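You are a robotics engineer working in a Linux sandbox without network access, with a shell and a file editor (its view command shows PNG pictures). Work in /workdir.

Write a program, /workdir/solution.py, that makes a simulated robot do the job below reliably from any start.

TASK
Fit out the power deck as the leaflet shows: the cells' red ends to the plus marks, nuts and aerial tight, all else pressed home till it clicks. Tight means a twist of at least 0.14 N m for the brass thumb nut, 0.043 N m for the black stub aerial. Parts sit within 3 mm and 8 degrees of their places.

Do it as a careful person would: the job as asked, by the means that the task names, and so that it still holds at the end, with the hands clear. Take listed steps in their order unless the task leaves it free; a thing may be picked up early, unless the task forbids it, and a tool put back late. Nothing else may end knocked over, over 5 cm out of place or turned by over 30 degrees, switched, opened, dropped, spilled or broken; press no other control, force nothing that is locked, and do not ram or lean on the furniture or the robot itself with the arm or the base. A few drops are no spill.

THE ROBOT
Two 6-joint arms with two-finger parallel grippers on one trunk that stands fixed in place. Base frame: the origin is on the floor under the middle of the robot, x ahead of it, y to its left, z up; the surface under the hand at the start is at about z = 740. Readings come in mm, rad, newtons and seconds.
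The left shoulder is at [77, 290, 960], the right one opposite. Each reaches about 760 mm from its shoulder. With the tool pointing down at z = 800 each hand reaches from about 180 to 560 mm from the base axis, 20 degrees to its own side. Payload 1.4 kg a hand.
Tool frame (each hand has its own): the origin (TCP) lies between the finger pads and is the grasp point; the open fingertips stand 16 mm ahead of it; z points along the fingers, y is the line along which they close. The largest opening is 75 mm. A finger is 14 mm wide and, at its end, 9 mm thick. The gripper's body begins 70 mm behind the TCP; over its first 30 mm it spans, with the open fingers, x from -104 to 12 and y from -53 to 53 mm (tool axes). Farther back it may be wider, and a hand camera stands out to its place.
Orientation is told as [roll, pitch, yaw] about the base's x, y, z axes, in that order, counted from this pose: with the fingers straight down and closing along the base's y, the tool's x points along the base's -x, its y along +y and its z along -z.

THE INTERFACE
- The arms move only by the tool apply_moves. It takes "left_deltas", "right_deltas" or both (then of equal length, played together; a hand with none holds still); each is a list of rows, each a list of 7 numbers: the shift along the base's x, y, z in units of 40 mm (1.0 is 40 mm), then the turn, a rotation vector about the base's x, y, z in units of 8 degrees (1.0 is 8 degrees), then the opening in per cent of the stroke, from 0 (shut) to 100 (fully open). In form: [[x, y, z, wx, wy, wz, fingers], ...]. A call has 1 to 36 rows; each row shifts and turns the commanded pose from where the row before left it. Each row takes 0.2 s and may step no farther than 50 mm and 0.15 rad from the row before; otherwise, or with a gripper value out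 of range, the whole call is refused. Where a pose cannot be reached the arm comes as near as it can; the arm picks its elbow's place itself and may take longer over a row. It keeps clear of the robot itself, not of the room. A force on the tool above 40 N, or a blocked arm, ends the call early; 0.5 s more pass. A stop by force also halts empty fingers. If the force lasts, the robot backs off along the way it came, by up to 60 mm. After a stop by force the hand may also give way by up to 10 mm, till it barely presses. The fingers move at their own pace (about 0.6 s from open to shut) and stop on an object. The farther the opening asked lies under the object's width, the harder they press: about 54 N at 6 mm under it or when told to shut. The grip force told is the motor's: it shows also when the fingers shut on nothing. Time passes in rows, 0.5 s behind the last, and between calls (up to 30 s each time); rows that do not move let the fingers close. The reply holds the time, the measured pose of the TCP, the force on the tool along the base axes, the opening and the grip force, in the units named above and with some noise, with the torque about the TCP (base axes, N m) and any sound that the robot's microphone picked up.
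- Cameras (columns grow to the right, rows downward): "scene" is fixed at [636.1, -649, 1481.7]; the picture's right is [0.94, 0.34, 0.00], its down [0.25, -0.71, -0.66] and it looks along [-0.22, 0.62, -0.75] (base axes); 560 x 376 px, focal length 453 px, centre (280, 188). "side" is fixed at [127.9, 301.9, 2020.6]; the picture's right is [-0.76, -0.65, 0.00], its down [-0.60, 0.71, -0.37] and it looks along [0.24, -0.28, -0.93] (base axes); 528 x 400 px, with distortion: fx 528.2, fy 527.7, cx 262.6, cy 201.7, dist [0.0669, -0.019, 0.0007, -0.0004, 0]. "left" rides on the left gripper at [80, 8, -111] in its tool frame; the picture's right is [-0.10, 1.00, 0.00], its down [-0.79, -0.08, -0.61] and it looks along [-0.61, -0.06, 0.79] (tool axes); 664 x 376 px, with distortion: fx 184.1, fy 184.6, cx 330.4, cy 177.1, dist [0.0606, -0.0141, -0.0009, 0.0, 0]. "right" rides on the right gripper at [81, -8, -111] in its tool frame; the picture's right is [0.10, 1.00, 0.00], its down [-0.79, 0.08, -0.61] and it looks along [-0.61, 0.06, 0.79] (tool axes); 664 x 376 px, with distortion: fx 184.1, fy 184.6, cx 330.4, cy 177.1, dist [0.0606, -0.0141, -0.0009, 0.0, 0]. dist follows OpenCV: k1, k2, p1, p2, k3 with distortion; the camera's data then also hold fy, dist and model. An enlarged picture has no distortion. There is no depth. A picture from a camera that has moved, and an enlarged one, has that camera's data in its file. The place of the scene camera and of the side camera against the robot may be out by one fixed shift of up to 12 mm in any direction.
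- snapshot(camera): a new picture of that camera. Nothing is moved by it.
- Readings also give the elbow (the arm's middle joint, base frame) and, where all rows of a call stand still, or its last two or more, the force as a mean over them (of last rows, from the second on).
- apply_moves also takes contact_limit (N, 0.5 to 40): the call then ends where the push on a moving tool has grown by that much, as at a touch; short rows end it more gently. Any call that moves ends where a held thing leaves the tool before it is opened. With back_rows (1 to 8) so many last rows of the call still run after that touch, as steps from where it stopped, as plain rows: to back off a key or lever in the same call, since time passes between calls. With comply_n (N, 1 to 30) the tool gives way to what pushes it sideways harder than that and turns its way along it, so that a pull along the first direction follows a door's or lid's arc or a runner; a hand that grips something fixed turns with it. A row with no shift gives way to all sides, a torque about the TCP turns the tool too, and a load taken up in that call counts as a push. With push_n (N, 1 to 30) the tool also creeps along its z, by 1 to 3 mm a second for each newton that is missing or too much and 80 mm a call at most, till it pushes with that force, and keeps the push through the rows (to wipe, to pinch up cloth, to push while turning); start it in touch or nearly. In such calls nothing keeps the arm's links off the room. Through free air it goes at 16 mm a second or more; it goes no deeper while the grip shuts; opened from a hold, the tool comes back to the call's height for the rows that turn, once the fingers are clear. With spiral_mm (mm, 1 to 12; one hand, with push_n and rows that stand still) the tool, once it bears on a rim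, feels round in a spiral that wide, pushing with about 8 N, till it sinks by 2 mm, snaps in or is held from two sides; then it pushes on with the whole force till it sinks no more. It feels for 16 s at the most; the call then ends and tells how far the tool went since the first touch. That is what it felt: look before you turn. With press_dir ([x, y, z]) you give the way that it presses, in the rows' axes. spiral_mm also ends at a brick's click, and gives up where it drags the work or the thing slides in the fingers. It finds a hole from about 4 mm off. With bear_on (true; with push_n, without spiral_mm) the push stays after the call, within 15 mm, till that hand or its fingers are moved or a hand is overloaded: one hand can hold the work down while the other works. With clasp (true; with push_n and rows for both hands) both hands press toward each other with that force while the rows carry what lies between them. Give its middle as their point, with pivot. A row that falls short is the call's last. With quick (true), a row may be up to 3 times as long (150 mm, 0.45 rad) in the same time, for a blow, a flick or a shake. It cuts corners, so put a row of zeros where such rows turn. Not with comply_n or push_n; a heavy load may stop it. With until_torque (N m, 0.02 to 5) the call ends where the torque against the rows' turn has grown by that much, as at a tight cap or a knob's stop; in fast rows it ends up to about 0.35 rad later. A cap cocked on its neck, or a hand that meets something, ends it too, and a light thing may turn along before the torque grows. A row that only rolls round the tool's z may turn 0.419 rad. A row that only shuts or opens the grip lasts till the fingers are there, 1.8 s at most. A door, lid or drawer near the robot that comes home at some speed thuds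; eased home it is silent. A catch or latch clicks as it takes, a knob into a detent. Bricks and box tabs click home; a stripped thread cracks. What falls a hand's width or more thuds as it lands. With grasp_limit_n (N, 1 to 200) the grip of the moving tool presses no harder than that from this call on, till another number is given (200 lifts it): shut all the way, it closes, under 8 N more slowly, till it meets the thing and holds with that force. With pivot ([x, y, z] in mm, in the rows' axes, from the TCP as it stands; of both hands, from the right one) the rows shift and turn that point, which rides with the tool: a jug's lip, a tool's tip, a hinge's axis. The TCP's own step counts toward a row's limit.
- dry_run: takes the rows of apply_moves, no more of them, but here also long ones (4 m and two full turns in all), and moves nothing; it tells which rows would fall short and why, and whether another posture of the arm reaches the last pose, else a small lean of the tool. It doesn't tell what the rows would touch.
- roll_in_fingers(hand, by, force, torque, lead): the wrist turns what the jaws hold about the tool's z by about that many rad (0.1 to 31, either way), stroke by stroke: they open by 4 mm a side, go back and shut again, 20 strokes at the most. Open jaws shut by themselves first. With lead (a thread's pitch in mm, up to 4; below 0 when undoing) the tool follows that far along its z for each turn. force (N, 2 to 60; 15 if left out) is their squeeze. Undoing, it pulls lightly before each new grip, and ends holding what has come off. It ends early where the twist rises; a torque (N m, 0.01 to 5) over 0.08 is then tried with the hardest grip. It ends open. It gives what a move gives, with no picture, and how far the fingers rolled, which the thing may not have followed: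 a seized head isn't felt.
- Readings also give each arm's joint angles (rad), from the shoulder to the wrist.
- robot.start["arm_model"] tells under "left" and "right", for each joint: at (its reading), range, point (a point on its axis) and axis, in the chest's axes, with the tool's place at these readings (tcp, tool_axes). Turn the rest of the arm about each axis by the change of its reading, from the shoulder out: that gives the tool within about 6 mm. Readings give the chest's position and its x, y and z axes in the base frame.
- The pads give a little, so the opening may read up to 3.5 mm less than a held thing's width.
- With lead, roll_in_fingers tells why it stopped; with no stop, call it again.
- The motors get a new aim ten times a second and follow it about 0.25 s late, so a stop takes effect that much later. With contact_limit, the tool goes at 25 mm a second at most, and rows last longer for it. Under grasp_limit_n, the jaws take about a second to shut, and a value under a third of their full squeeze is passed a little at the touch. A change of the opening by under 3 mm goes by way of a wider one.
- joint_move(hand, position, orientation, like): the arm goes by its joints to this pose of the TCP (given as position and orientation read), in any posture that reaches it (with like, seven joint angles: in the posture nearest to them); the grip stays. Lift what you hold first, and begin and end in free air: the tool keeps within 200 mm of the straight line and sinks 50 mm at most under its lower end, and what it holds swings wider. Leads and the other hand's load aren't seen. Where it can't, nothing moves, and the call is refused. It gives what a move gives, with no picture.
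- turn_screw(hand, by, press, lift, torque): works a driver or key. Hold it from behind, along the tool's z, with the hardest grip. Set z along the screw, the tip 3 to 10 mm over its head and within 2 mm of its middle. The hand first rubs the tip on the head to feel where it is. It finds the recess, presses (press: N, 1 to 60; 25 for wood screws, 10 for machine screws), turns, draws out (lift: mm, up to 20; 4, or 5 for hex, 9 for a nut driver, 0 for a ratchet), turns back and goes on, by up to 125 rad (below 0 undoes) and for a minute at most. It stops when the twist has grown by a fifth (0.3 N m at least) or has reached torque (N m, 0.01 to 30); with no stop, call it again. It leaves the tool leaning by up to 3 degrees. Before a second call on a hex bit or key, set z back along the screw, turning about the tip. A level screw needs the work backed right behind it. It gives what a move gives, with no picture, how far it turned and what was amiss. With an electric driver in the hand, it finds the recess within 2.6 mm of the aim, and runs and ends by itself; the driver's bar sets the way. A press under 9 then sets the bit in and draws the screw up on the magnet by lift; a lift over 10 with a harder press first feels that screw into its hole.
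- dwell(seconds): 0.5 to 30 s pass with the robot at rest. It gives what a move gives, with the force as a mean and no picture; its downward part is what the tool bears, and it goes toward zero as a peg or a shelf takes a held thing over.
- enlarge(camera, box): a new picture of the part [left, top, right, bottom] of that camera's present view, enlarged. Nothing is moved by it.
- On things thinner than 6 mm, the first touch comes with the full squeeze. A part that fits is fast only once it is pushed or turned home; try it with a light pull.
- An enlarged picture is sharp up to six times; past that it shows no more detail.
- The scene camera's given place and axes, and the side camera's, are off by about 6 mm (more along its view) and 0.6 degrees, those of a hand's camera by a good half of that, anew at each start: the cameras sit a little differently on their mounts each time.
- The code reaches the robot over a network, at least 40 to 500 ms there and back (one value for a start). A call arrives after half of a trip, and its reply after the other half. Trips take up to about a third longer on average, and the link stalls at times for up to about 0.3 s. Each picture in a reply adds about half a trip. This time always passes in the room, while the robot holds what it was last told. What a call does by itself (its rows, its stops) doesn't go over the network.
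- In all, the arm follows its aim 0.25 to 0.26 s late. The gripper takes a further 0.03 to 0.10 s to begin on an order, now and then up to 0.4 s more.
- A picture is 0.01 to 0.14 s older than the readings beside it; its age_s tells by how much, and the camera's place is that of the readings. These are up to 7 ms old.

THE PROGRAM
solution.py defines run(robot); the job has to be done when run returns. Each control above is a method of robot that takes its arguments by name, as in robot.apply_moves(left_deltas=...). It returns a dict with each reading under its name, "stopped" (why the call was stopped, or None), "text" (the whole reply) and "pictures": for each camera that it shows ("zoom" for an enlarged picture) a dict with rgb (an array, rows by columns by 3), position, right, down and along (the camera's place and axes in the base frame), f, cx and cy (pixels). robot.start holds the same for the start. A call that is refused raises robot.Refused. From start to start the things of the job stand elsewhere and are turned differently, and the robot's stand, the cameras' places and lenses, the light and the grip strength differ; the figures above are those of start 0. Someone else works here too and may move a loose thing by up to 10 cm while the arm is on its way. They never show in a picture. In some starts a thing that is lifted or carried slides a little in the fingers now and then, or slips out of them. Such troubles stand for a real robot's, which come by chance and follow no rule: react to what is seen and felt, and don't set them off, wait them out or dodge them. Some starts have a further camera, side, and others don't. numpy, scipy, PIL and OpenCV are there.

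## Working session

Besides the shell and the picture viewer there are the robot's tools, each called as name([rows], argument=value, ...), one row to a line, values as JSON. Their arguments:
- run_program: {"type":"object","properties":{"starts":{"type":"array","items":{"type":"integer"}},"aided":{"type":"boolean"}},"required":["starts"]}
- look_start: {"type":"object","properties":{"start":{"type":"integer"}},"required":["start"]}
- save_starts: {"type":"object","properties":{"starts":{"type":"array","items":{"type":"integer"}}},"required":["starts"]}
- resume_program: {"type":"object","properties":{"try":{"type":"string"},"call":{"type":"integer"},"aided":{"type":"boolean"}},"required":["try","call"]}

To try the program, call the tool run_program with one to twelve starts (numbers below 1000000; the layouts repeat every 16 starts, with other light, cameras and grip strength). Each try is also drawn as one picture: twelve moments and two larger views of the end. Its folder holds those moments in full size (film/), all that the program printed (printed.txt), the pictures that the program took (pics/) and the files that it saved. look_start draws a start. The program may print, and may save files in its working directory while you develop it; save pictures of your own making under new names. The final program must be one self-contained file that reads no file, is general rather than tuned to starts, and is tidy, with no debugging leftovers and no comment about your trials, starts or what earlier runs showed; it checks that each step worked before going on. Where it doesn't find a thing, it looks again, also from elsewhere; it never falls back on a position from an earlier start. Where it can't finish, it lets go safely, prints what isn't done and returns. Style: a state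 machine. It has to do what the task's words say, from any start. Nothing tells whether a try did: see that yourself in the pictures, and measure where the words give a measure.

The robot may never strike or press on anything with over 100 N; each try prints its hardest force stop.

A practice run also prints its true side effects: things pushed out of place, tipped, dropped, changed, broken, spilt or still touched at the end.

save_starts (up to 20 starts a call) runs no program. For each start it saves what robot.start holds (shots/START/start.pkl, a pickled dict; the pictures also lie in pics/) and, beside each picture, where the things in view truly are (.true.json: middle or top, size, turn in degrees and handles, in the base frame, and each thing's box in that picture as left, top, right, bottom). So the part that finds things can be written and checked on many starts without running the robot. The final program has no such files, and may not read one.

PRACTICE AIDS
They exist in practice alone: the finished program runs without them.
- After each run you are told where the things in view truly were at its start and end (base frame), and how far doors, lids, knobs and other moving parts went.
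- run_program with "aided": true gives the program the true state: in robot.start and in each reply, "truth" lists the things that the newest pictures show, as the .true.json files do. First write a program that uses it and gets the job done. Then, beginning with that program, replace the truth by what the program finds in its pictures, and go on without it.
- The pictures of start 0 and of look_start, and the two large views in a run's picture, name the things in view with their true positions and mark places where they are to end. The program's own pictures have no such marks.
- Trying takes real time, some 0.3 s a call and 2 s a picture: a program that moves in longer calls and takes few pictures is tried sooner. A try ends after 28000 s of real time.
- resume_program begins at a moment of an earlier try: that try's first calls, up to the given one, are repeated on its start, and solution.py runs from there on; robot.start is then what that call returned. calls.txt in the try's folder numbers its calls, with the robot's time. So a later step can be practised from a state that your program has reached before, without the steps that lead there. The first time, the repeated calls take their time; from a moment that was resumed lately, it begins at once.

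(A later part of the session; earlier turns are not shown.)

```bash
cd /workdir; ls; ls runs 2>/dev/null | tail -40; wc -l src/*; cat dev/mk.sh; cat dev/sum.py | head -60
```

```text
__pycache__
dev
mont.py
old
pics
runs
shots
solution.py
src
start0
t1.py
018_start69
018_start70
018_start72
018_start73
018_start76
018_start77
018_start78
019_start80
019_start81
019_start82
019_start83
019_start85
019_start86
019_start88
019_start92
021_start112
021_start113
021_start114
021_start115
021_start116
021_start117
021_start118
021_start119
021_start121
021_start123
021_start124
021_start125
022_start124
023_start128
023_start129
023_start130
023_start132
023_start133
023_start134
023_start135
023_start137
023_start138
023_start140
023_start141
023_start142
   129 src/a_geom.py
    75 src/b_kin.py
   148 src/c_shapes.py
   343 src/d_vision.py
   245 src/e_kit.py
   347 src/f_arm.py
   185 src/g_find.py
   151 src/h_bench.py
    85 src/i_move.py
   311 src/j_plan.py
   721 src/k_job.py
  2740 total
#!/bin/bash
# mk.sh [dev files...] : build solution.py from src (+ dev wrappers)
cd /workdir; cat src/[a-z]_*.py > solution.py; if [ $# -gt 0 ]; then cat dev/log.py "$@" >> solution.py; fi; python3 -m py_compile solution.py && wc -l solution.py
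import sys,re
for run in sys.argv[1:]:
    out=[];last=None
    for l in open(f'/workdir/runs/{run}/dbg.txt'):
        m=re.match(r'(\d+) +(.*)',l)
        if not m:
            if 'Error' in l: out.append(l.strip()[:80])
            continue
        n,t=m[1],re.sub(' +',' ',m[2]); s=None
        if k:=re.match(r'plan (?:\w+ )?(\w{3,4})\w* ([lr])\w+ tilt ([\d.]+) cost ([\d.]+) seat (None)?',t): s='\n %s %s %s%.0f(%.1f)%s'%(n,k[1],k[2].upper(),float(k[3]),float(k[4]),'>' if k[5] else '')
        elif k:=re.match(r'replan tilt ([\d.]+) cost ([\d.]+) (None)?',t): s='%s:r%.0f%s'%(n,float(k[1]),'>' if k[3] else '')
        elif k:=re.match(r'result [a-z ]+([\d.]+) \[ ?(\S+) (\S+) (\S+) ?\] .* (\w+)$',t): s='%s:=%s/%.1f/%s'%(n,k[1],float(k[4]),k[5][0])
        elif t.startswith('said'): s='%s:%s'%(n,'LEFT' if 'left the tool' in t else 'STOP' if 'stopped' in t else t[5:].strip()[:12])
        elif t.startswith('TROUBLE'): s='T:'+t[17:30]
        elif t.startswith('GIVE'): s='%s:GIVEUP(%s)'%(n,t[8:28])
        elif t.startswith('pivot'): s=n+':P'
        elif t.startswith('no plan'): s=n+':noplan'
        elif t.startswith('observe'): s='o'
        elif t.startswith('stroke ') and 'twist' in t: s='s'
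        elif t.startswith('tighten'): s='t'
        elif t.startswith('over'): s='v'
        elif t.startswith('pushed'): s=n+':push'
        elif t.startswith('at '): s='@'
        elif t.startswith('TIME'): s='TIME'
        if s:
            if out and out[-1].split('*')[0]==s: out[-1]='%s*%d'%(s,int((out[-1].split('*')+[1])[1])+1)
            else: out.append(s)
    print('---',run,' '.join(out))
```

```bash
cd /workdir; sed -n 1,420p src/k_job.py
```

```text
# ---------------------------------------------------------------------------
# The job, as a state machine: each state is a method that returns the next
# ---------------------------------------------------------------------------

TIME_LIMIT = 6000
MOST_TRIES, MOST_REPLANS, MOST_TROUBLES = 14, 5, 60
PIVOT_GRIP, STROKE_GRIP = 2.5, 30


class Progress:
    """How far the work on one part has come, and what has been tried."""

    def __init__(self, seats, clicks):
        self.kind, self.seats, self.clicks_before = seats[0].kind, seats, clicks
        self.mishaps, self.misses, self.probe = [], [], np.zeros(2)
        self.tries = self.stagings = self.searches = self.pushes = 0
        self.slant = self.rise = 0.0
        self.placed = self.tight = False
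        self.felt_rise = None


def next_probe(misses, sight):
    """The likeliest place for a part's guides, given where they were not. Pictures are least sure along their sight."""
    grid = np.moveaxis(np.mgrid[-12:13, -12:13] / 4, 0, -1)
    along, across = grid @ unit(sight[:2]), grid @ unit([-sight[1], sight[0]])
    belief = np.exp(-np.hypot(along, across / 0.65))
    for miss in misses:
        belief *= 1 - 0.9 * np.exp(-((grid - miss) ** 2).sum(2) ** 2)
    return grid[np.unravel_index(ndimage.gaussian_filter(belief, 2.0).argmax(), belief.shape)]


class Job:

    def __init__(self, robot):
        self.ear = Ear()
        self.hands = [Hand(robot, side, self.ear) for side in ('left', 'right')]
        self.postures = [(kind, kind.usual) for kind in (*KINDS, STAND)]
        self.bench = self.part = self.thing = self.move = self.focus = self.sought = self.failure = None
        self.troubles, self.suspects = 0, []

    # ----- what several states need -----

    @property
    def able_hands(self):
        return [hand for hand in self.hands if hand.deck_sightings > 2]

    @property
    def empty_seats(self):
        return [seat for seat in SEATS if not self.bench or seat not in self.bench.fitted]

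    @property
    def clicked(self):
        """Whether the present part has clicked, with no pop since."""
        return self.ear.last_click > self.part.clicks_before

    def planner(self, thing, least_room=0.3):
        return Planner(self.bench, self.able_hands, thing, self.part.seats, self.part.mishaps, least_room)

    def travel(self, hand, target):
        """Bring a hand to a pose by a safe way, once the other is out of the way."""
        for other in self.hands:
            if other is not hand and norm(other.tool[:3, 3] - other.home[:3, 3]) > 40:
                other.swing(*route(other, self.bench.obstacles(), other.home))
        try:
            hand.swing(*route(hand, self.bench.obstacles(), target))
        except Trouble:
            hand.model.barred += [] if hand.held else [target]
            raise

    def look_at(self, point, slant=0.0):
        """Observe the bench round a point with the hand that sees it best, if there is a place to look from."""
        obstacles = self.bench.obstacles()
        options = [(*viewpoint(hand, obstacles, point, slant), hand) for hand in self.able_hands]
        _, tool, hand = min(options, key=lambda option: option[0] + 60 * (norm(option[2].tool - option[2].home) < 40))
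        if tool is not None:
            hand.opening = 12
            self.travel(hand, tool)
            self.bench.observe(hand, point, [(kind, posture) for kind, posture in self.postures if self.bench.loose_count(kind)])

    def widen_search(self, kind):
        """From now on look for parts of this kind however they may lie."""
        self.postures += [(kind, posture) for posture in kind.postures if (kind, posture) not in self.postures]

    def spot_deck(self, hand):
        """Search what a hand's camera shows for the deck; its pose, or None."""
        picture, rough = hand.look(apply(hand.tool, [-45, 0, 220]), 950), []
        cues = Cues(picture, 3, 10, picture.covered(hand.blockers()))
        for pixel in np.mgrid[30:picture.size[0]:60, 30:picture.size[1]:60].reshape(2, -1).T:
            place = ground(picture, hand.camera, pixel)
            if place[0] > 200 and min(norm((place - other.kinematics.foot)[:2]) for other in self.hands) < 540:
                rough.append(DECK.usual.match(cues, hand.camera, pixel))
        for score, where in sorted(rough, key=lambda match: -match[0])[:2]:
            if score:
                picture = hand.look(where[:3, 3], 500)
                guesses = [inv(hand.camera) @ where @ pose(turn=rot_z(flip)) for flip in (0, math.pi)]
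                fits = [locate(picture, DECK.shape, guess, np.linalg.inv(spread(guess, 15, [3, 3, 5])), hand.blockers())
                        for guess in guesses]
                worse, fit = sorted(fits, key=lambda fit: fit.score)
                log('deck', hand.side, worse.score, fit.score, fit.count)  # dev
                if fit.score > max(0.62, worse.score + 0.08) and fit.count > 300:
                    deck = level(hand.camera @ fit.pose, DECK_Z)
                    hand.model.learn(hand.q, hand.sense, deck, fit.pose, fit.doubt(0.25, 0.08))
                    return deck
        return None

    def measure_held(self, doubt, toward=(0, 0, 0), guesses=()):
        """Measure the held part between the fingers, near one of some guesses, and the hand against the deck."""
        hand, load = self.move.hand, self.move.hand.held
        view = self.bench.view(hand, apply(hand.tool, load.middle) + toward, 75 + 1.2 * load.kind.radius, deck_hides=False)
        tool, fuse = hand.tool, load.kind in FUSES

        def match_at(where, doubt):
            lever = motion_at((tool @ where)[:3, 3] - apply(tool, [0, 0, 10]))
            turn = 2 if fuse else (3 if load.kind.fold else 1.2) * doubt
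            covariance = np.linalg.inv(spread(tool, [doubt, 0.4, doubt], [1, turn, 1]))
            return Match(view, Thing(load.kind, tool @ where, lever @ covariance @ lever.T), search=True)

        # A fuse's top face fits at any slant, so its slants are tried one by one and weighed by how many edges they explain.
        slants = [load.pose @ turned_about(load.kind.middle, rot_y(slant * DEG)) for slant in range(-30, 31, 6) if fuse]
        for doubt, guesses in ((doubt, guesses), (6, slants)):
            match = max((match_at(guess, doubt) for guess in guesses or [load.pose]), key=lambda match: match.fit.support)
            log('held', match.agreement, match.fit.score, difference(load.pose, inv(tool) @ match.thing.pose) / [1, 1, 1, DEG, DEG, DEG], hand.gap, load.gauged)  # dev
            if match.agreement > 0.4 and load.may_lie_at(inv(tool) @ match.thing.pose):
                load.update(inv(tool) @ match.thing.pose, hand.model.mount)
                break

    def has_slid(self):
        slid = untwist(self.move.hand.held.pose @ self.move.grasp.held)
        return norm(slid[:3]) > 4 or norm(slid[3:]) > 6 * DEG

    def offset(self):
        """How far the held part is from its goal."""
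        return difference(self.move.goal, self.move.hand.tool @ self.move.hand.held.pose)

    def tool_for(self, shift):
        """The tool's pose that holds the part at its goal, shifted by so much."""
        return shifted(self.move.goal, shift) @ inv(self.move.hand.held.pose)

    def gauge_at(self, height):
        """Take in that the held part touches something at this height above its goal."""
        hand = self.move.hand
        log('  gauge', self.offset()[:3] @ self.bench.deck[:3, :3], height, hand.force)  # dev
        hand.held.pose = inv(hand.tool) @ at_height(hand.tool @ hand.held.pose, hand.camera, self.move.goal[2, 3] + height)
        hand.held.gauged = True

    def let_go(self, thing, extra=0.0):
        """Take the load off, open the fingers till they are free, and lift them clear of a thing."""
        hand = self.move.hand
        hand.line(hand.tool)
        width, hand.held = hand.held.width if hand.held else hand.gap, None
        hand.grip(width + 2 * RELEASE_PLAY + extra)
        for _ in range(3):
            if hand.squeeze > 1.5 and hand.gap > hand.opening - 1:
                log('  wedged', hand.gap, hand.opening, hand.squeeze)  # dev
                hand.grip(hand.gap + 4)
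        top = apply(thing.pose, thing.kind.shape.corners)[:, 2].max()
        hand.shift([0, 0, max(15, top + 10 - apply(hand.tool, [0, 0, 16])[2])], pace=8)

    # ----- states that get to know the bench -----

    def find_deck(self):
        for azimuth in (None, 0.6, 0.0, -0.6, 1.0):
            for hand in sorted(self.hands, key=lambda hand: abs(hand.tool[1, 3])):
                if azimuth is not None:
                    facing = pose(hand.kinematics.foot, rot_z(-azimuth * np.sign(hand.kinematics.foot[1])))
                    hand.swing(facing @ pose([290, 0, 990], TOOL_DOWN))
                deck = self.spot_deck(hand)
                if deck is not None:
                    self.bench = Bench(deck)
                    return self.calibrate
                if azimuth is not None:
                    hand.swing(hand.home)
        return self.give_up('the deck was not found')

    def calibrate(self):
        """Let each arm learn its errors from pictures of its own fingers and of the deck."""
        bench = self.bench
        for hand in (hand for hand in self.hands if hand.deck_sightings < 8):
            for opening in (46, 26):
                hand.grip(opening)
                hand.sight(hand.look(apply(hand.tool, [0, 0, 10]), 80), fingertips(hand.gap), np.eye(4), on_tool=True)
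            poses = calibration_poses(hand, bench)
            for _ in range(14):
                poses = [tool for tool in poses if hand.model.margin(tool) > 0.1]
                if not poses or hand.deck_sightings >= 8:
                    break
                gains = [information_gain(hand, bench.deck, tool) - 0.002 * norm((tool - hand.tool)[:3, 3]) for tool in poses]
                self.travel(hand, poses.pop(int(np.argmax(gains))))
                picture = hand.look(bench.deck[:3, 3], 340)
                if hand.sight(picture, bench.assembly, bench.deck, hand.blockers()):
                    hand.balance = hand.balance * white_balance(picture, DECK.shape, inv(hand.camera) @ bench.deck) ** 0.6
            log('errors', hand.side, len(poses), hand.balance, hand.model.errors / np.where(hand.model.SPREAD > 1, 1, DEG))  # dev
        if not self.able_hands:
            return self.give_up('the cameras could not be set by the deck')
        self.focus, self.sought = bench.deck[:3, 3], {kind: bench.loose_count(kind) for kind in KINDS}
        return self.survey

    def survey(self):
        """Look over the bench, outward from the focus, till what is sought is found."""
        bench = self.bench
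        missing = [kind for kind in self.sought if sum(t.quality > SURE for t in bench.loose(kind)) < self.sought[kind]]
        if not missing or self.failure:
            return self.choose
        for thing in (t for kind in missing for t in bench.loose(kind) if t.quality <= SURE and not t.examined):
            thing.examined = True
            self.look_at(thing.middle)
            return self.survey
        distance = np.linalg.norm(bench.places - bench.deck[:3, 3], axis=2)
        reach = np.min([np.linalg.norm((bench.places - hand.kinematics.foot)[..., :2], axis=2) for hand in self.hands], 0)
        wanted = ndimage.binary_opening(~bench.seen & (distance < 500) & (reach < 680) & (bench.places[..., 0] > 180), np.ones((3, 3)))
        if not wanted.any():
            return self.choose
        worth = wanted * np.exp(-np.linalg.norm(bench.places - self.focus, axis=2) / 120)
        worth = ndimage.gaussian_filter(worth, (16, 8), mode='constant')
        best = np.unravel_index(worth.argmax(), worth.shape)
        self.look_at(bench.places[best], self.part.slant if self.part else 0.0)
        if (bench.seen & wanted).sum() < 100:
            bench.seen[max(best[0] - 25, 0):best[0] + 26, max(best[1] - 15, 0):best[1] + 16] = True
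        return self.survey

    def search(self):
        """Start a new survey for a part that is not where it was thought to be, each time from another side."""
        part = self.part
        part.searches += 1
        if part.searches > 5:
            return self.give_up(f'the {part.kind.name} was not found')
        self.widen_search(part.kind)
        self.sought, part.slant = {part.kind: 1}, (0.0, 0.6, -0.6)[(part.searches - 1) % 3]
        self.bench.seen[:] = False
        return self.survey

    # ----- states that fetch a part -----

    def choose(self):
        """Take the leaflet's next part, and have a fresh look at where it lies."""
        self.move, seats = None, self.empty_seats
        if not seats or self.failure:
            return self.finish
        if max(hand.time for hand in self.hands) > TIME_LIMIT:
            return self.give_up('the time is up')
        part = self.part = self.part or Progress([seat for seat in seats if seat.kind is seats[0].kind], self.ear.clicks)
        things = self.bench.loose(part.kind)
        if not things:
            return self.search
        self.focus = things[0].middle
        self.look_at(self.focus, part.slant)
        things = [thing for thing in self.bench.loose(part.kind) if thing.quality > (SURE if part.searches < 2 else 0.4)]
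        if not things:
            return self.search
        self.thing = min(things, key=lambda thing: norm(thing.middle - self.focus))
        self.thing.pose = self.thing.settled().pose
        return self.plan

    def plan(self):
        """Decide which hand takes the part, how, and where to."""
        part, thing = self.part, self.thing
        part.tries += 1
        if part.tries > MOST_TRIES:
            return self.give_up(f'the {part.kind.name} would not go in')
        thing.pose = shifted(thing.pose, [0, 0, max(0, TABLE_Z - thing.kind.lowest(thing.pose))])
        for least_room in (0.3, -1.5, -6):
            planner, reluctance = self.planner(thing, least_room), 2.0 * part.stagings
            self.move = planner.first_move(planner.picks(), reluctance)
            limit = self.move.cost - reluctance if self.move else math.inf
            if limit > 7:
                self.move = planner.shifting(limit) or self.move
            if self.move:
                m = self.move; log('plan', part.kind.name, m.hand.side, 'tilt', m.grasp.tilt / DEG, 'cost', m.cost, 'seat', m.seat and m.seat.pose[:3, 3], 'width', m.grasp.width, untwist(inv(m.grasp.tool))[:3], least_room, 'rough' * m.grasp.rough)  # dev
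                return self.approach
        log('no plan', part.kind.name, untwist(self.thing.pose))  # dev
        part.tries += 2
        part.slant = 0.6 if part.slant <= 0 else -0.6
        return self.choose

    def approach(self):
        """Bring the open fingers near the part and measure it from there."""
        bench, move, hand, thing = self.bench, self.move, self.move.hand, self.thing
        hand.opening = move.grasp.opening
        planned = move.start @ move.grasp.tool
        self.travel(hand, planned @ STANDOFF)
        view = bench.view(hand, thing.middle, 70 + 2 * thing.kind.radius)
        others = [other.blocker(view.camera) for other in bench.things if other is not thing and other.near(thing, 20)]
        expected = Thing(thing.kind, move.start)
        match = Match(view, expected, others, search=True)
        log('close', match.agreement, match.fit.score, difference(move.start, match.thing.pose) / [1, 1, 1, DEG, DEG, DEG], 'lowest', thing.kind.lowest(match.thing.pose) - TABLE_Z)  # dev
        other_way = Match(view, expected.flipped(), others, search=True) if match.agreement < 0.7 else match
        if other_way.agreement > max(0.5, match.agreement + 0.1):
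            thing.pose = other_way.thing.settled().pose
            return self.plan
        if match.agreement < 0.35:
            self.part.mishaps.append((hand, planned))
            bench.doubted.append(thing)
            return self.choose
        thing.pose = move.start = match.thing.settled().pose
        for seat, symmetry in itertools.product(self.part.seats, thing.kind.symmetries):
            offset = difference(bench.goal(seat) @ symmetry, thing.pose)
            if norm(offset[:2]) < 2 and offset[2] < thing.kind.entry and norm(offset[3:]) < 9 * DEG and self.part.pushes < 3:
                move.goal, move.seat, self.part.placed = bench.goal(seat) @ symmetry, seat, True
                bench.things.remove(thing)
                return self.inspect
        target, obstacles = thing.pose @ move.grasp.tool, bench.obstacles(without=thing)
        room, planned_room = (obstacles.clearance(gripper(hand.opening), tool)[0] for tool in (target, planned))
        reachable = all(hand.model.margin(shifted(target, [0, 0, rise])) > 0 for rise in (0, 30))
        return self.pick if reachable and room > min(0, planned_room) - 1.5 else self.plan

    def pick(self):
        """Close the fingers on the part and lift it."""
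        move, hand, grasp = self.move, self.move.hand, self.move.grasp
        target = move.start @ grasp.tool
        foot = self.part.kind.lowest(move.start)
        spare = apply(target, gripper(grasp.opening).corners)[:, 2].min() - foot
        by_touch = spare < 3 and foot < TABLE_Z + 5
        hand.settle(target @ pose([0, 0, -14]), within=0.8)
        met = hand.advance(shifted(target, [0, 0, 2 * by_touch]), target[:3, 2], 4)
        if by_touch and not met:
            met = hand.advance(shifted(target, [0, 0, -spare - 3]))
        if met:
            hand.line(shifted(hand.tool, [0, 0, 0.5]))
        miss = apply(inv(target), hand.tool[:3, 3])
        if miss[2] > -4:
            hand.grip(0)
        log('pick', 'miss', miss, 'touch', by_touch, met, 'gap', hand.gap, hand.force)  # dev
        least, most = (3, grasp.opening - 3) if grasp.rough else (grasp.width - 4.5, grasp.width + 2)
        if not least < hand.gap < most:
            self.part.mishaps.append((hand, target))
            hand.grip(grasp.opening)
            hand.line(target @ STANDOFF)
            return self.choose
        hand.held = Load(self.part.kind, shifted(inv(grasp.held), -miss * [1, 0, not met]), grasp.width)
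        if grasp.rough:
            hand.held.width, hand.held.replans = hand.gap + 1, MOST_REPLANS
        self.bench.things.remove(self.thing)
        self.part.pushes, self.part.felt_rise = 0, None
        hand.shift([0, 0, 25])
        return self.carry

    def carry(self):
        move, hand, part = self.move, self.move.hand, self.part
        if move.stroke:
            return self.pivot
        if move.seat is None:
            self.travel(hand, self.tool_for([0, 0, 18]))
            return self.put_down
        part.misses, part.probe, part.clicks_before = [], np.zeros(2), self.ear.clicks
        self.travel(hand, self.tool_for(self.bench.beside(move.seat) + [0, 0, part.kind.entry + 14]))
        return self.gauge if part.kind.thread else self.align

    def replan(self):
        """Decide anew what to do with the part in the hand, as it now lies between the fingers."""
        hand, load, part = self.move.hand, self.move.hand.held, self.part
        planner = self.planner(Thing(load.kind, hand.tool @ load.pose), -1.8)
        picks = [Move(0.0, hand, Grasp(inv(load.pose), inv(load.pose), load.width, load.width, load.tilt, 0.0))]
        part.tries += 0.5
        load.replans += 1
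        hopeful = load.replans <= MOST_REPLANS and part.tries < MOST_TRIES and not self.failure
        move = (hopeful and planner.first_move(picks, 3 + 2.0 * part.stagings)) or planner.riddance(picks)
        if move is None:
            return self.set_down
        log('replan', 'tilt', move.grasp.tilt / DEG, 'cost', move.cost, move.seat and move.seat.pose[:3, 3], bool(move.stroke))  # dev
        self.move = move
        return self.carry

    def pivot(self):
        """Stand a fuse up between the fingers: hold it lightly and push its blades against a wall."""
        hand, load, stroke = self.move.hand, self.move.hand.held, self.move.stroke
        out, along = stroke.wall[:3, :2].T
        self.travel(hand, shifted(stroke.tools[0], 5 * out + [0, 0, 12]))
        self.measure_held(2)
        if self.has_slid():
            return self.replan
        before = inv(load.pose)
        stroke = Stroke(stroke.wall, stroke.lean, before)
        log('pivot', 'wall', apply(inv(self.bench.deck), stroke.wall[:3, 3]), 'lean', stroke.lean / DEG, 'slant', slant_of(before) / DEG, 'by', stroke.angle / DEG, 'hinge', hinge(before), apply(load.pose, hinge(before)))  # dev
        hand.settle(shifted(stroke.tools[0], 2 * out), within=0.8)
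        hand.grip(0, squeeze=PIVOT_GRIP)
        arc = np.array([tool[:3, 3] for tool in stroke.tools])
        for _ in range(24):
            here = hand.tool[:3, 3]
            short = (here - arc[-1]) @ out
            rise = np.interp(1.2 - here @ out, -arc @ out, arc[:, 2]) - here[2]
            log('   stroke', 'short', short, 'rise', rise, 'F', hand.force @ stroke.wall[:3, :3], 'lag', hand.lag[:3] @ stroke.wall[:3, :3], hand.gap, hand.squeeze)  # dev
            if short < -0.5 or hand.lag[:3] @ out < -20:
                break
            hand.shift(-out * min(2, short + 1.5) + 0.4 * along * ((arc[0] - here) @ along) + [0, 0, 0.8 * rise])
        done = np.interp(-here @ out, -arc @ out, np.linspace(0, stroke.angle, len(arc)))
        hand.line(shifted(hand.tool, 5 * out + [0, 0, 2]))
        hand.grip(0)
        self.measure_held(1.5, guesses=[inv(pivoted(before, done + more * DEG)) for more in range(-14, 9, 4)])
        log('   now slant', slant_of(inv(load.pose)) / DEG, 'tip', load.pose[:3, 3], 'tilt', math.acos((hand.tool @ load.pose)[2, 2]) / DEG)  # dev
        return self.replan

    def put_down(self):
        """Put the part on the table, to take it up again in a better grip."""
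        hand = self.move.hand
        self.measure_held(2)
        hand.line(self.tool_for([0, 0, 6]))
        return self.set_down

    def set_down(self):
        """Lower the part till it touches something, and let it go."""
        hand = self.move.hand
        thing = Thing(hand.held.kind, hand.tool @ hand.held.pose)
        hand.advance(shifted(hand.tool, [0, 0, TABLE_Z - 5 - thing.kind.lowest(thing.pose)]))
        thing.pose = hand.tool @ hand.held.pose
        log('down', thing.kind.lowest(thing.pose) - TABLE_Z)  # dev
        self.let_go(thing, 2)
        self.bench.things.append(thing)
        self.widen_search(thing.kind)
        self.part.stagings += 1
        return self.choose

    # ----- states that fit a part -----

    def gauge(self):
        """Touch down beside the stud, to learn how far the part stands out of the fingers."""
        hand, part = self.move.hand, self.part
        beside = self.bench.beside(self.move.seat)
        self.measure_held(2, 8 * DOWN)
```

```bash
cd /workdir; sed -n 420,730p src/k_job.py
```

```text
        self.measure_held(2, 8 * DOWN)
        if self.has_slid():
            return self.replan
        hand.settle(self.tool_for(beside + [0, 0, part.kind.entry + 3]), within=1.0)
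        hand.advance(self.tool_for(beside + 7 * DOWN), step=2.5)
        hand.bear(4.5)
        self.measure_held(1, 5 * DOWN)
        if hand.force[2] > 2.5 and abs(self.offset()[2]) < 5.5:
            self.gauge_at(0)
        hand.line(self.tool_for(beside + [0, 0, part.kind.entry + 5]))
        if hand.held.gauged:
            hand.settle(self.tool_for([0, 0, part.kind.entry + 5]), within=1.0)
        return self.align

    def align(self):
        """Bring the part squarely over its seat, by what the camera shows of both."""
        hand, kind = self.move.hand, self.part.kind
        above = [*self.part.probe, kind.entry + 5]
        for doubt in (2, 1, 1):
            self.measure_held(doubt, 8 * DOWN)
            if self.has_slid() or (kind.thread and not hand.held.gauged):
                return self.replan
            miss = self.offset() - [*above, 0, 0, 0]
            log('align', miss / [1, 1, 1, DEG, DEG, DEG], self.part.probe)  # dev
            if norm(miss[:2]) < 1.0 and abs(miss[2]) < 3 and norm(miss[3:]) < min(2 * DEG, 0.6 / kind.radius):
                break
            hand.settle(self.tool_for(above), within=0.8)
        return self.insert

    def insert(self):
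        """Lower the part into its guides."""
        hand, kind = self.move.hand, self.part.kind
        if kind.thread:
            hand.grip(0, squeeze=kind.thread.starting_grip)
        hand.advance(self.tool_for([*self.part.probe, -2]), step=2.5)
        if kind.thread:
            hand.bear(4.5)
        elif self.offset()[2] > kind.caught and not self.clicked:
            hand.press(8)
        log('  at', self.offset()[:3] @ self.bench.deck[:3, :3], self.offset()[3:] @ self.bench.deck[:3, :3] / DEG, 'F', hand.force, 'lag', hand.lag[:3])  # dev
        if self.offset()[2] > kind.caught and not self.clicked:
            return self.feel
        self.part.placed = True
        hand.shift(-0.7 * hand.lag[:3] * [1, 1, 0])
        return self.start_thread if kind.thread else self.press

    def feel(self):
        """The part has landed on the rim of its guides: note where, lift it, and choose where to try next."""
        move, hand, part, kind = self.move, self.move.hand, self.part, self.part.kind
        self.measure_held(1, 5 * DOWN)
        if abs(self.offset()[2] - kind.entry) < 2 and not hand.held.gauged:
            self.gauge_at(kind.entry)
        part.misses.append(self.offset()[:2])
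        pops, touch = self.ear.pops, hand.tool
        if kind.thread:
            hand.line(shifted(touch, [0, 0, 4]))
            if self.ear.pops > pops or self.bench.raised(hand, move.goal[:3, 3]) > 1.8:
                log('  caught after all')  # dev
                part.placed = True
                hand.line(touch)
                return self.start_thread
        hand.line(shifted(touch, [0, 0, max(5, kind.entry + 5 - difference(move.goal, touch @ hand.held.pose)[2])]))
        if len(part.misses) > 7:
            part.tries += 2
            part.mishaps.append((hand, touch))
            hand.held.gauged = False
            hand.held.replans += 2
            return self.replan
        part.probe = next_probe(part.misses, move.goal[:3, 3] - hand.camera[:3, 3])
        hand.settle(self.tool_for([*part.probe, kind.entry + 5]), within=0.8)
        return self.align

    def press(self):
        """Push the part home, still holding it."""
        hand = self.move.hand
        if self.part.kind.clicks and (not self.clicked or self.offset()[2] > 3):
            hand.press(20)
        if hand.force[2] < 5:
            hand.bear(7)
        log('  pressed', self.clicked, self.offset()[2], hand.force)  # dev
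        return self.release

    def release(self):
        self.let_go(Thing(self.part.kind, self.move.goal), 2 * bool(self.part.kind.thread))
        return self.inspect

    def inspect(self):
        """Look at the part on its seat, and go on by what shows."""
        bench, move, part, kind = self.bench, self.move, self.part, self.part.kind
        view = bench.view(move.hand, apply(move.goal, kind.middle), 75 + 1.2 * kind.radius, deck_hides=False)
        covariance = np.linalg.inv(spread(np.eye(4), [0.5, 0.5, 2], 2))
        match = max((Match(view, Thing(kind, shifted(move.goal, [0, 0, rise]), covariance),
                           [(bench.assembly, inv(view.camera) @ bench.deck, -0.3)], search=True)
                     for rise in (0, 4)), key=lambda match: match.agreement)
        offset = difference(move.goal, match.thing.pose)
        log('  result', kind.name, match.agreement, offset[:3] @ bench.deck[:3, :3], offset[3:] / DEG, self.clicked or part.tight)  # dev
        there = match.agreement > 0.3 and norm(offset[:2]) < 2.5 and -3.5 < offset[2] < kind.entry + 3
        part.rise = offset[2] * there
        if kind.thread:
            home = part.tight and part.rise < (7 if move.seat.on else 3)
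        elif kind.clicks:
            low = part.rise < 1.8 if part.felt_rise is None else part.felt_rise < 3.3
            home = low and (self.clicked or (there and part.pushes > 1))
        else:
            home = there and part.rise < 2 and norm(offset[3:5]) < 1.5 * DEG
        if home:
            return self.seated
        if not there:
            return self.lost
        part.pushes += 1
        if kind.thread:
            return self.screw if part.pushes < 5 else self.give_up(f'the {kind.name} would not tighten')
        if part.pushes < 3:
            return self.push_home
        if any(seat.on is move.seat for seat in bench.fitted):
            return self.seated
        self.thing, part.placed = match.thing, False
        bench.things.append(self.thing)
        return self.plan

    def push_home(self):
        """Press on top of the part with the shut fingers, and feel how high it then stands."""
        move, kind = self.move, self.part.kind
        planner = self.planner(Thing(kind, move.goal), -1.0)
        top = apply(move.goal, kind.button) + [0, 0, self.part.rise]
        tools = [pose(top, rot_z(yaw_of(move.goal) + yaw) @ rot_y(tilt) @ TOOL_DOWN) @ pose([0, 0, -16])
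                 for yaw in np.arange(8) * math.pi / 4 for tilt in (0, -0.2, 0.2)]
        costs = [(planner.cost(hand, shifted(tool, 2 * DOWN), 0) + 30 * (1 + tool[2, 2]) + apart(tool, hand.tool) / 300, hand, tool)
                 for hand in self.able_hands for tool in tools]
        cost, hand, tool = min(costs, key=lambda option: option[0])
        if cost == math.inf:
            return self.inspect
        move.hand, hand.opening, clicks = hand, 8, self.ear.clicks
        self.travel(hand, shifted(tool, [0, 0, 12]))
        self.bench.view(hand, top, 110)
        hand.grip(0)
        hand.settle(shifted(tool, [0, 0, 4]), within=1.0)
        hand.advance(shifted(tool, 8 * DOWN))
        if self.ear.clicks == clicks:
            hand.press(23)
        hand.press(9)
        self.part.felt_rise = self.part.rise + hand.tool[2, 3] - tool[2, 3]
        log('  pushed', self.clicked, self.part.felt_rise, hand.force)  # dev
        hand.line(shifted(hand.tool, [0, 0, 14]))
        hand.grip(8 if self.suspects else 34)
        return self.inspect

    def turning(self, hand, tool):
        """Poses of the tool round the seat's axis, counterclockwise, as far to both sides as the hand has room to go."""
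        obstacles, shape = self.bench.obstacles(), gripper(round(self.part.kind.thread.width + 7))
        sides = []
        for sign in (-1, 1):
            tools = (turned_about(self.move.goal[:3, 3], rot_z(sign * 0.14 * k)) @ tool for k in range(sign > 0, 24))
            sides.append(list(itertools.takewhile(
                lambda other: hand.model.margin(other) > 0.08 and obstacles.clearance(shape, other)[0] > 0.3, tools)))
        return sides[0][::-1] + sides[1]

    def start_thread(self):
        """Give the part its first turn while bearing on it, so that it stays on its stud."""
        hand = self.move.hand
        start = shifted(hand.tool, [*-self.offset()[:2], -1.5])
        tools = self.turning(hand, start)
        here = min(range(len(tools)), key=lambda k: apart(tools[k], start), default=0)
        log('  span', len(tools), here)  # dev
        hand.follow([hand.joints(tool) for tool in tools[here::-1]])
        log('  first', self.offset()[:3], hand.force, hand.torque)  # dev
        return self.release

    def screw(self):
        """Run the part down its thread, stroke by stroke, till it resists."""
        move, kind = self.move, self.part.kind
        grips = [pose(move.goal[:3, 3] + [0, 0, kind.floor + 17.5], rot_z(yaw) @ TOOL_DOWN) for yaw in (0, 0.8, -0.8)]
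        tools, hand = max(((self.turning(hand, grip), hand) for hand in self.able_hands for grip in grips),
                          key=lambda option: min(len(option[0]), 22) + 3 * (option[1] is move.hand))
        if len(tools) < 4:
            return self.give_up(f'there is no room to turn the {kind.name}')
        move.hand, hand.opening = hand, kind.thread.width + 7
        first = min(range(len(tools)), key=lambda k: abs(k - len(tools) / 2))
        self.travel(hand, shifted(tools[first], [0, 0, max(14, kind.top - kind.floor + 10)]))
        self.bench.view(hand, move.goal[:3, 3], 110)
        hand.settle(tools[first], within=1.0)
        twists = []
        for stroke in range(math.ceil(55 / (0.14 * len(tools)))):
            if not self.wind_back(tools[1 if stroke else first:], STROKE_GRIP):
                break
            hand.follow([hand.joints(shifted(tool, 2 * DOWN)) for tool in tools[-2::-1]])
            twists.append(hand.twist)
            idle = min(np.median(twists), 0.08)
            log('  stroke', stroke, len(tools), 'twist %.3f' % hand.twist, 'T', hand.torque, 'F', hand.force, hand.lag[:3], hand.gap)  # dev
            rolled_off = hand.gap < kind.thread.width - 4 or norm(hand.lag[:2]) > 4
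            if rolled_off or hand.torque[2] > 0.14 or hand.twist > idle + 0.1:
                self.part.tight = self.tighten(tools, idle)
                if self.part.tight:
                    break
        return self.release

    def wind_back(self, tools, squeeze):
        """Open the fingers, turn them back and grip anew. Tells whether the part is between them."""
        hand, width = self.move.hand, self.part.kind.thread.width
        hand.grip(width + 7)
        hand.follow([hand.joints(tool) for tool in tools])
        hand.grip(0, squeeze=squeeze)
        return abs(hand.gap - width) < 4

    def tighten(self, tools, idle):
        """Grip the part hard and turn it on in small steps. Tells whether it took well over the twist asked for."""
        hand, thread, twists = self.move.hand, self.part.kind.thread, [0.0, 0.0]
        self.wind_back(tools[1:], thread.final_grip)
        for tool in tools[-2::-1]:
            hand.follow([hand.joints(shifted(tool, DOWN))])
            twists.append((hand.twist - idle + hand.torque[2] - 0.04) / 2)
            log('  tighten', 'twist %.3f' % hand.twist, twists[-1], 'T', hand.torque, 'F', hand.force)  # dev
            if min(twists[-2:]) > 1.4 * thread.tight + 0.08:
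                break
        return sorted(twists)[-2] > 1.15 * thread.tight + 0.04

    def seated(self):
        """Note the part as fitted. After a pop that no click has made good, its neighbours need another look."""
        bench, move, ear = self.bench, self.move, self.ear
        bench.set_fitted(move.seat, move.goal)
        if move.seat.kind in (BOARD, NUT):
            bench.measure_board(move.hand)
        clipped = [seat for seat in bench.fitted if seat.kind.clicks]
        if ear.clicks - ear.pops >= len(clipped):
            self.suspects = []
        elif ear.popped_at is not None:
            clipped.sort(key=lambda seat: norm((bench.goal(seat)[:3, 3] - ear.popped_at)[:2]))
            self.suspects = [seat for seat in clipped if seat is not move.seat][:3]
        self.part = ear.popped_at = None
        return self.review if self.suspects else self.choose

    def review(self):
        """Press a part that may have come loose once more."""
        seat = self.suspects.pop(0)
        self.part = Progress([seat], self.ear.clicks)
        self.part.placed, self.part.pushes = True, 2
        self.move = Move(0.0, self.move.hand, goal=self.bench.deck @ self.bench.fitted[seat], seat=seat)
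        self.bench.set_fitted(seat, None)
        log('review', seat.kind.name)  # dev
        return self.push_home

    # ----- states for when something has gone wrong, and the end -----

    def lost(self):
        """Search for a part that has left the hand or its seat, outward from the hand."""
        part = self.part
        part.placed, part.tight, part.felt_rise, part.tries = False, False, None, part.tries + 1
        self.widen_search(part.kind)
        self.focus, self.sought = np.r_[self.move.hand.tool[:2, 3], TABLE_Z], {part.kind: self.bench.loose_count(part.kind)}
        self.bench.seen[:], self.move = False, None
        return self.survey

    def recover(self, trouble):
        """Get clear after a stop or a slip, and take the work up again from how things now are."""
        self.troubles += 1
        log('TROUBLE', repr(trouble))  # dev
        if self.troubles > MOST_TROUBLES:
            return self.give_up(str(trouble)) if self.troubles < MOST_TROUBLES + 5 else None
        if self.failure and not self.bench:
            return None
        if self.part is None or self.move is None:
            return self.find_deck if self.bench is None else self.calibrate if self.sought is None else self.survey
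        hand, load = self.move.hand, self.move.hand.held
        if self.part.placed:
            return self.release
        self.part.mishaps.append((hand, hand.tool))
        if not load and hand.opening < hand.gap - 1:
            hand.grip(hand.gap + 7)
        raised = lifted(hand, hand.tool, 25, 0)
        if hand.model.margin(raised) > 0:
            hand.line(raised)
        if load:
            hand.grip(0)
            load.gauged = False
            self.measure_held(4)
            return self.replan
        return self.lost if isinstance(trouble, Slip) else self.choose

    def give_up(self, why):
        """Note why the job cannot be finished; the next state lets go of what is held."""
        self.failure = self.failure or why
        hand = self.move and self.move.hand
        return self.finish if not (hand and hand.held) else self.release if self.part.placed else self.replan

    def finish(self):
        """Take the hands clear of the work."""
        for hand in self.hands if self.bench else ():
            hand.swing(*route(hand, self.bench.obstacles(), hand.home))


def run(robot):
    job = Job(robot)
    state = job.find_deck
    while state:
        try:
            state = state()
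        except (Trouble, robot.Refused, ArithmeticError, ValueError) as trouble:
            state = functools.partial(job.recover, trouble)
    if job.empty_seats:
        print(f'Stopped: {job.failure}. Not fitted:', ', '.join(seat.kind.name for seat in job.empty_seats))
    else:
        print('The power deck is fitted out.')
```

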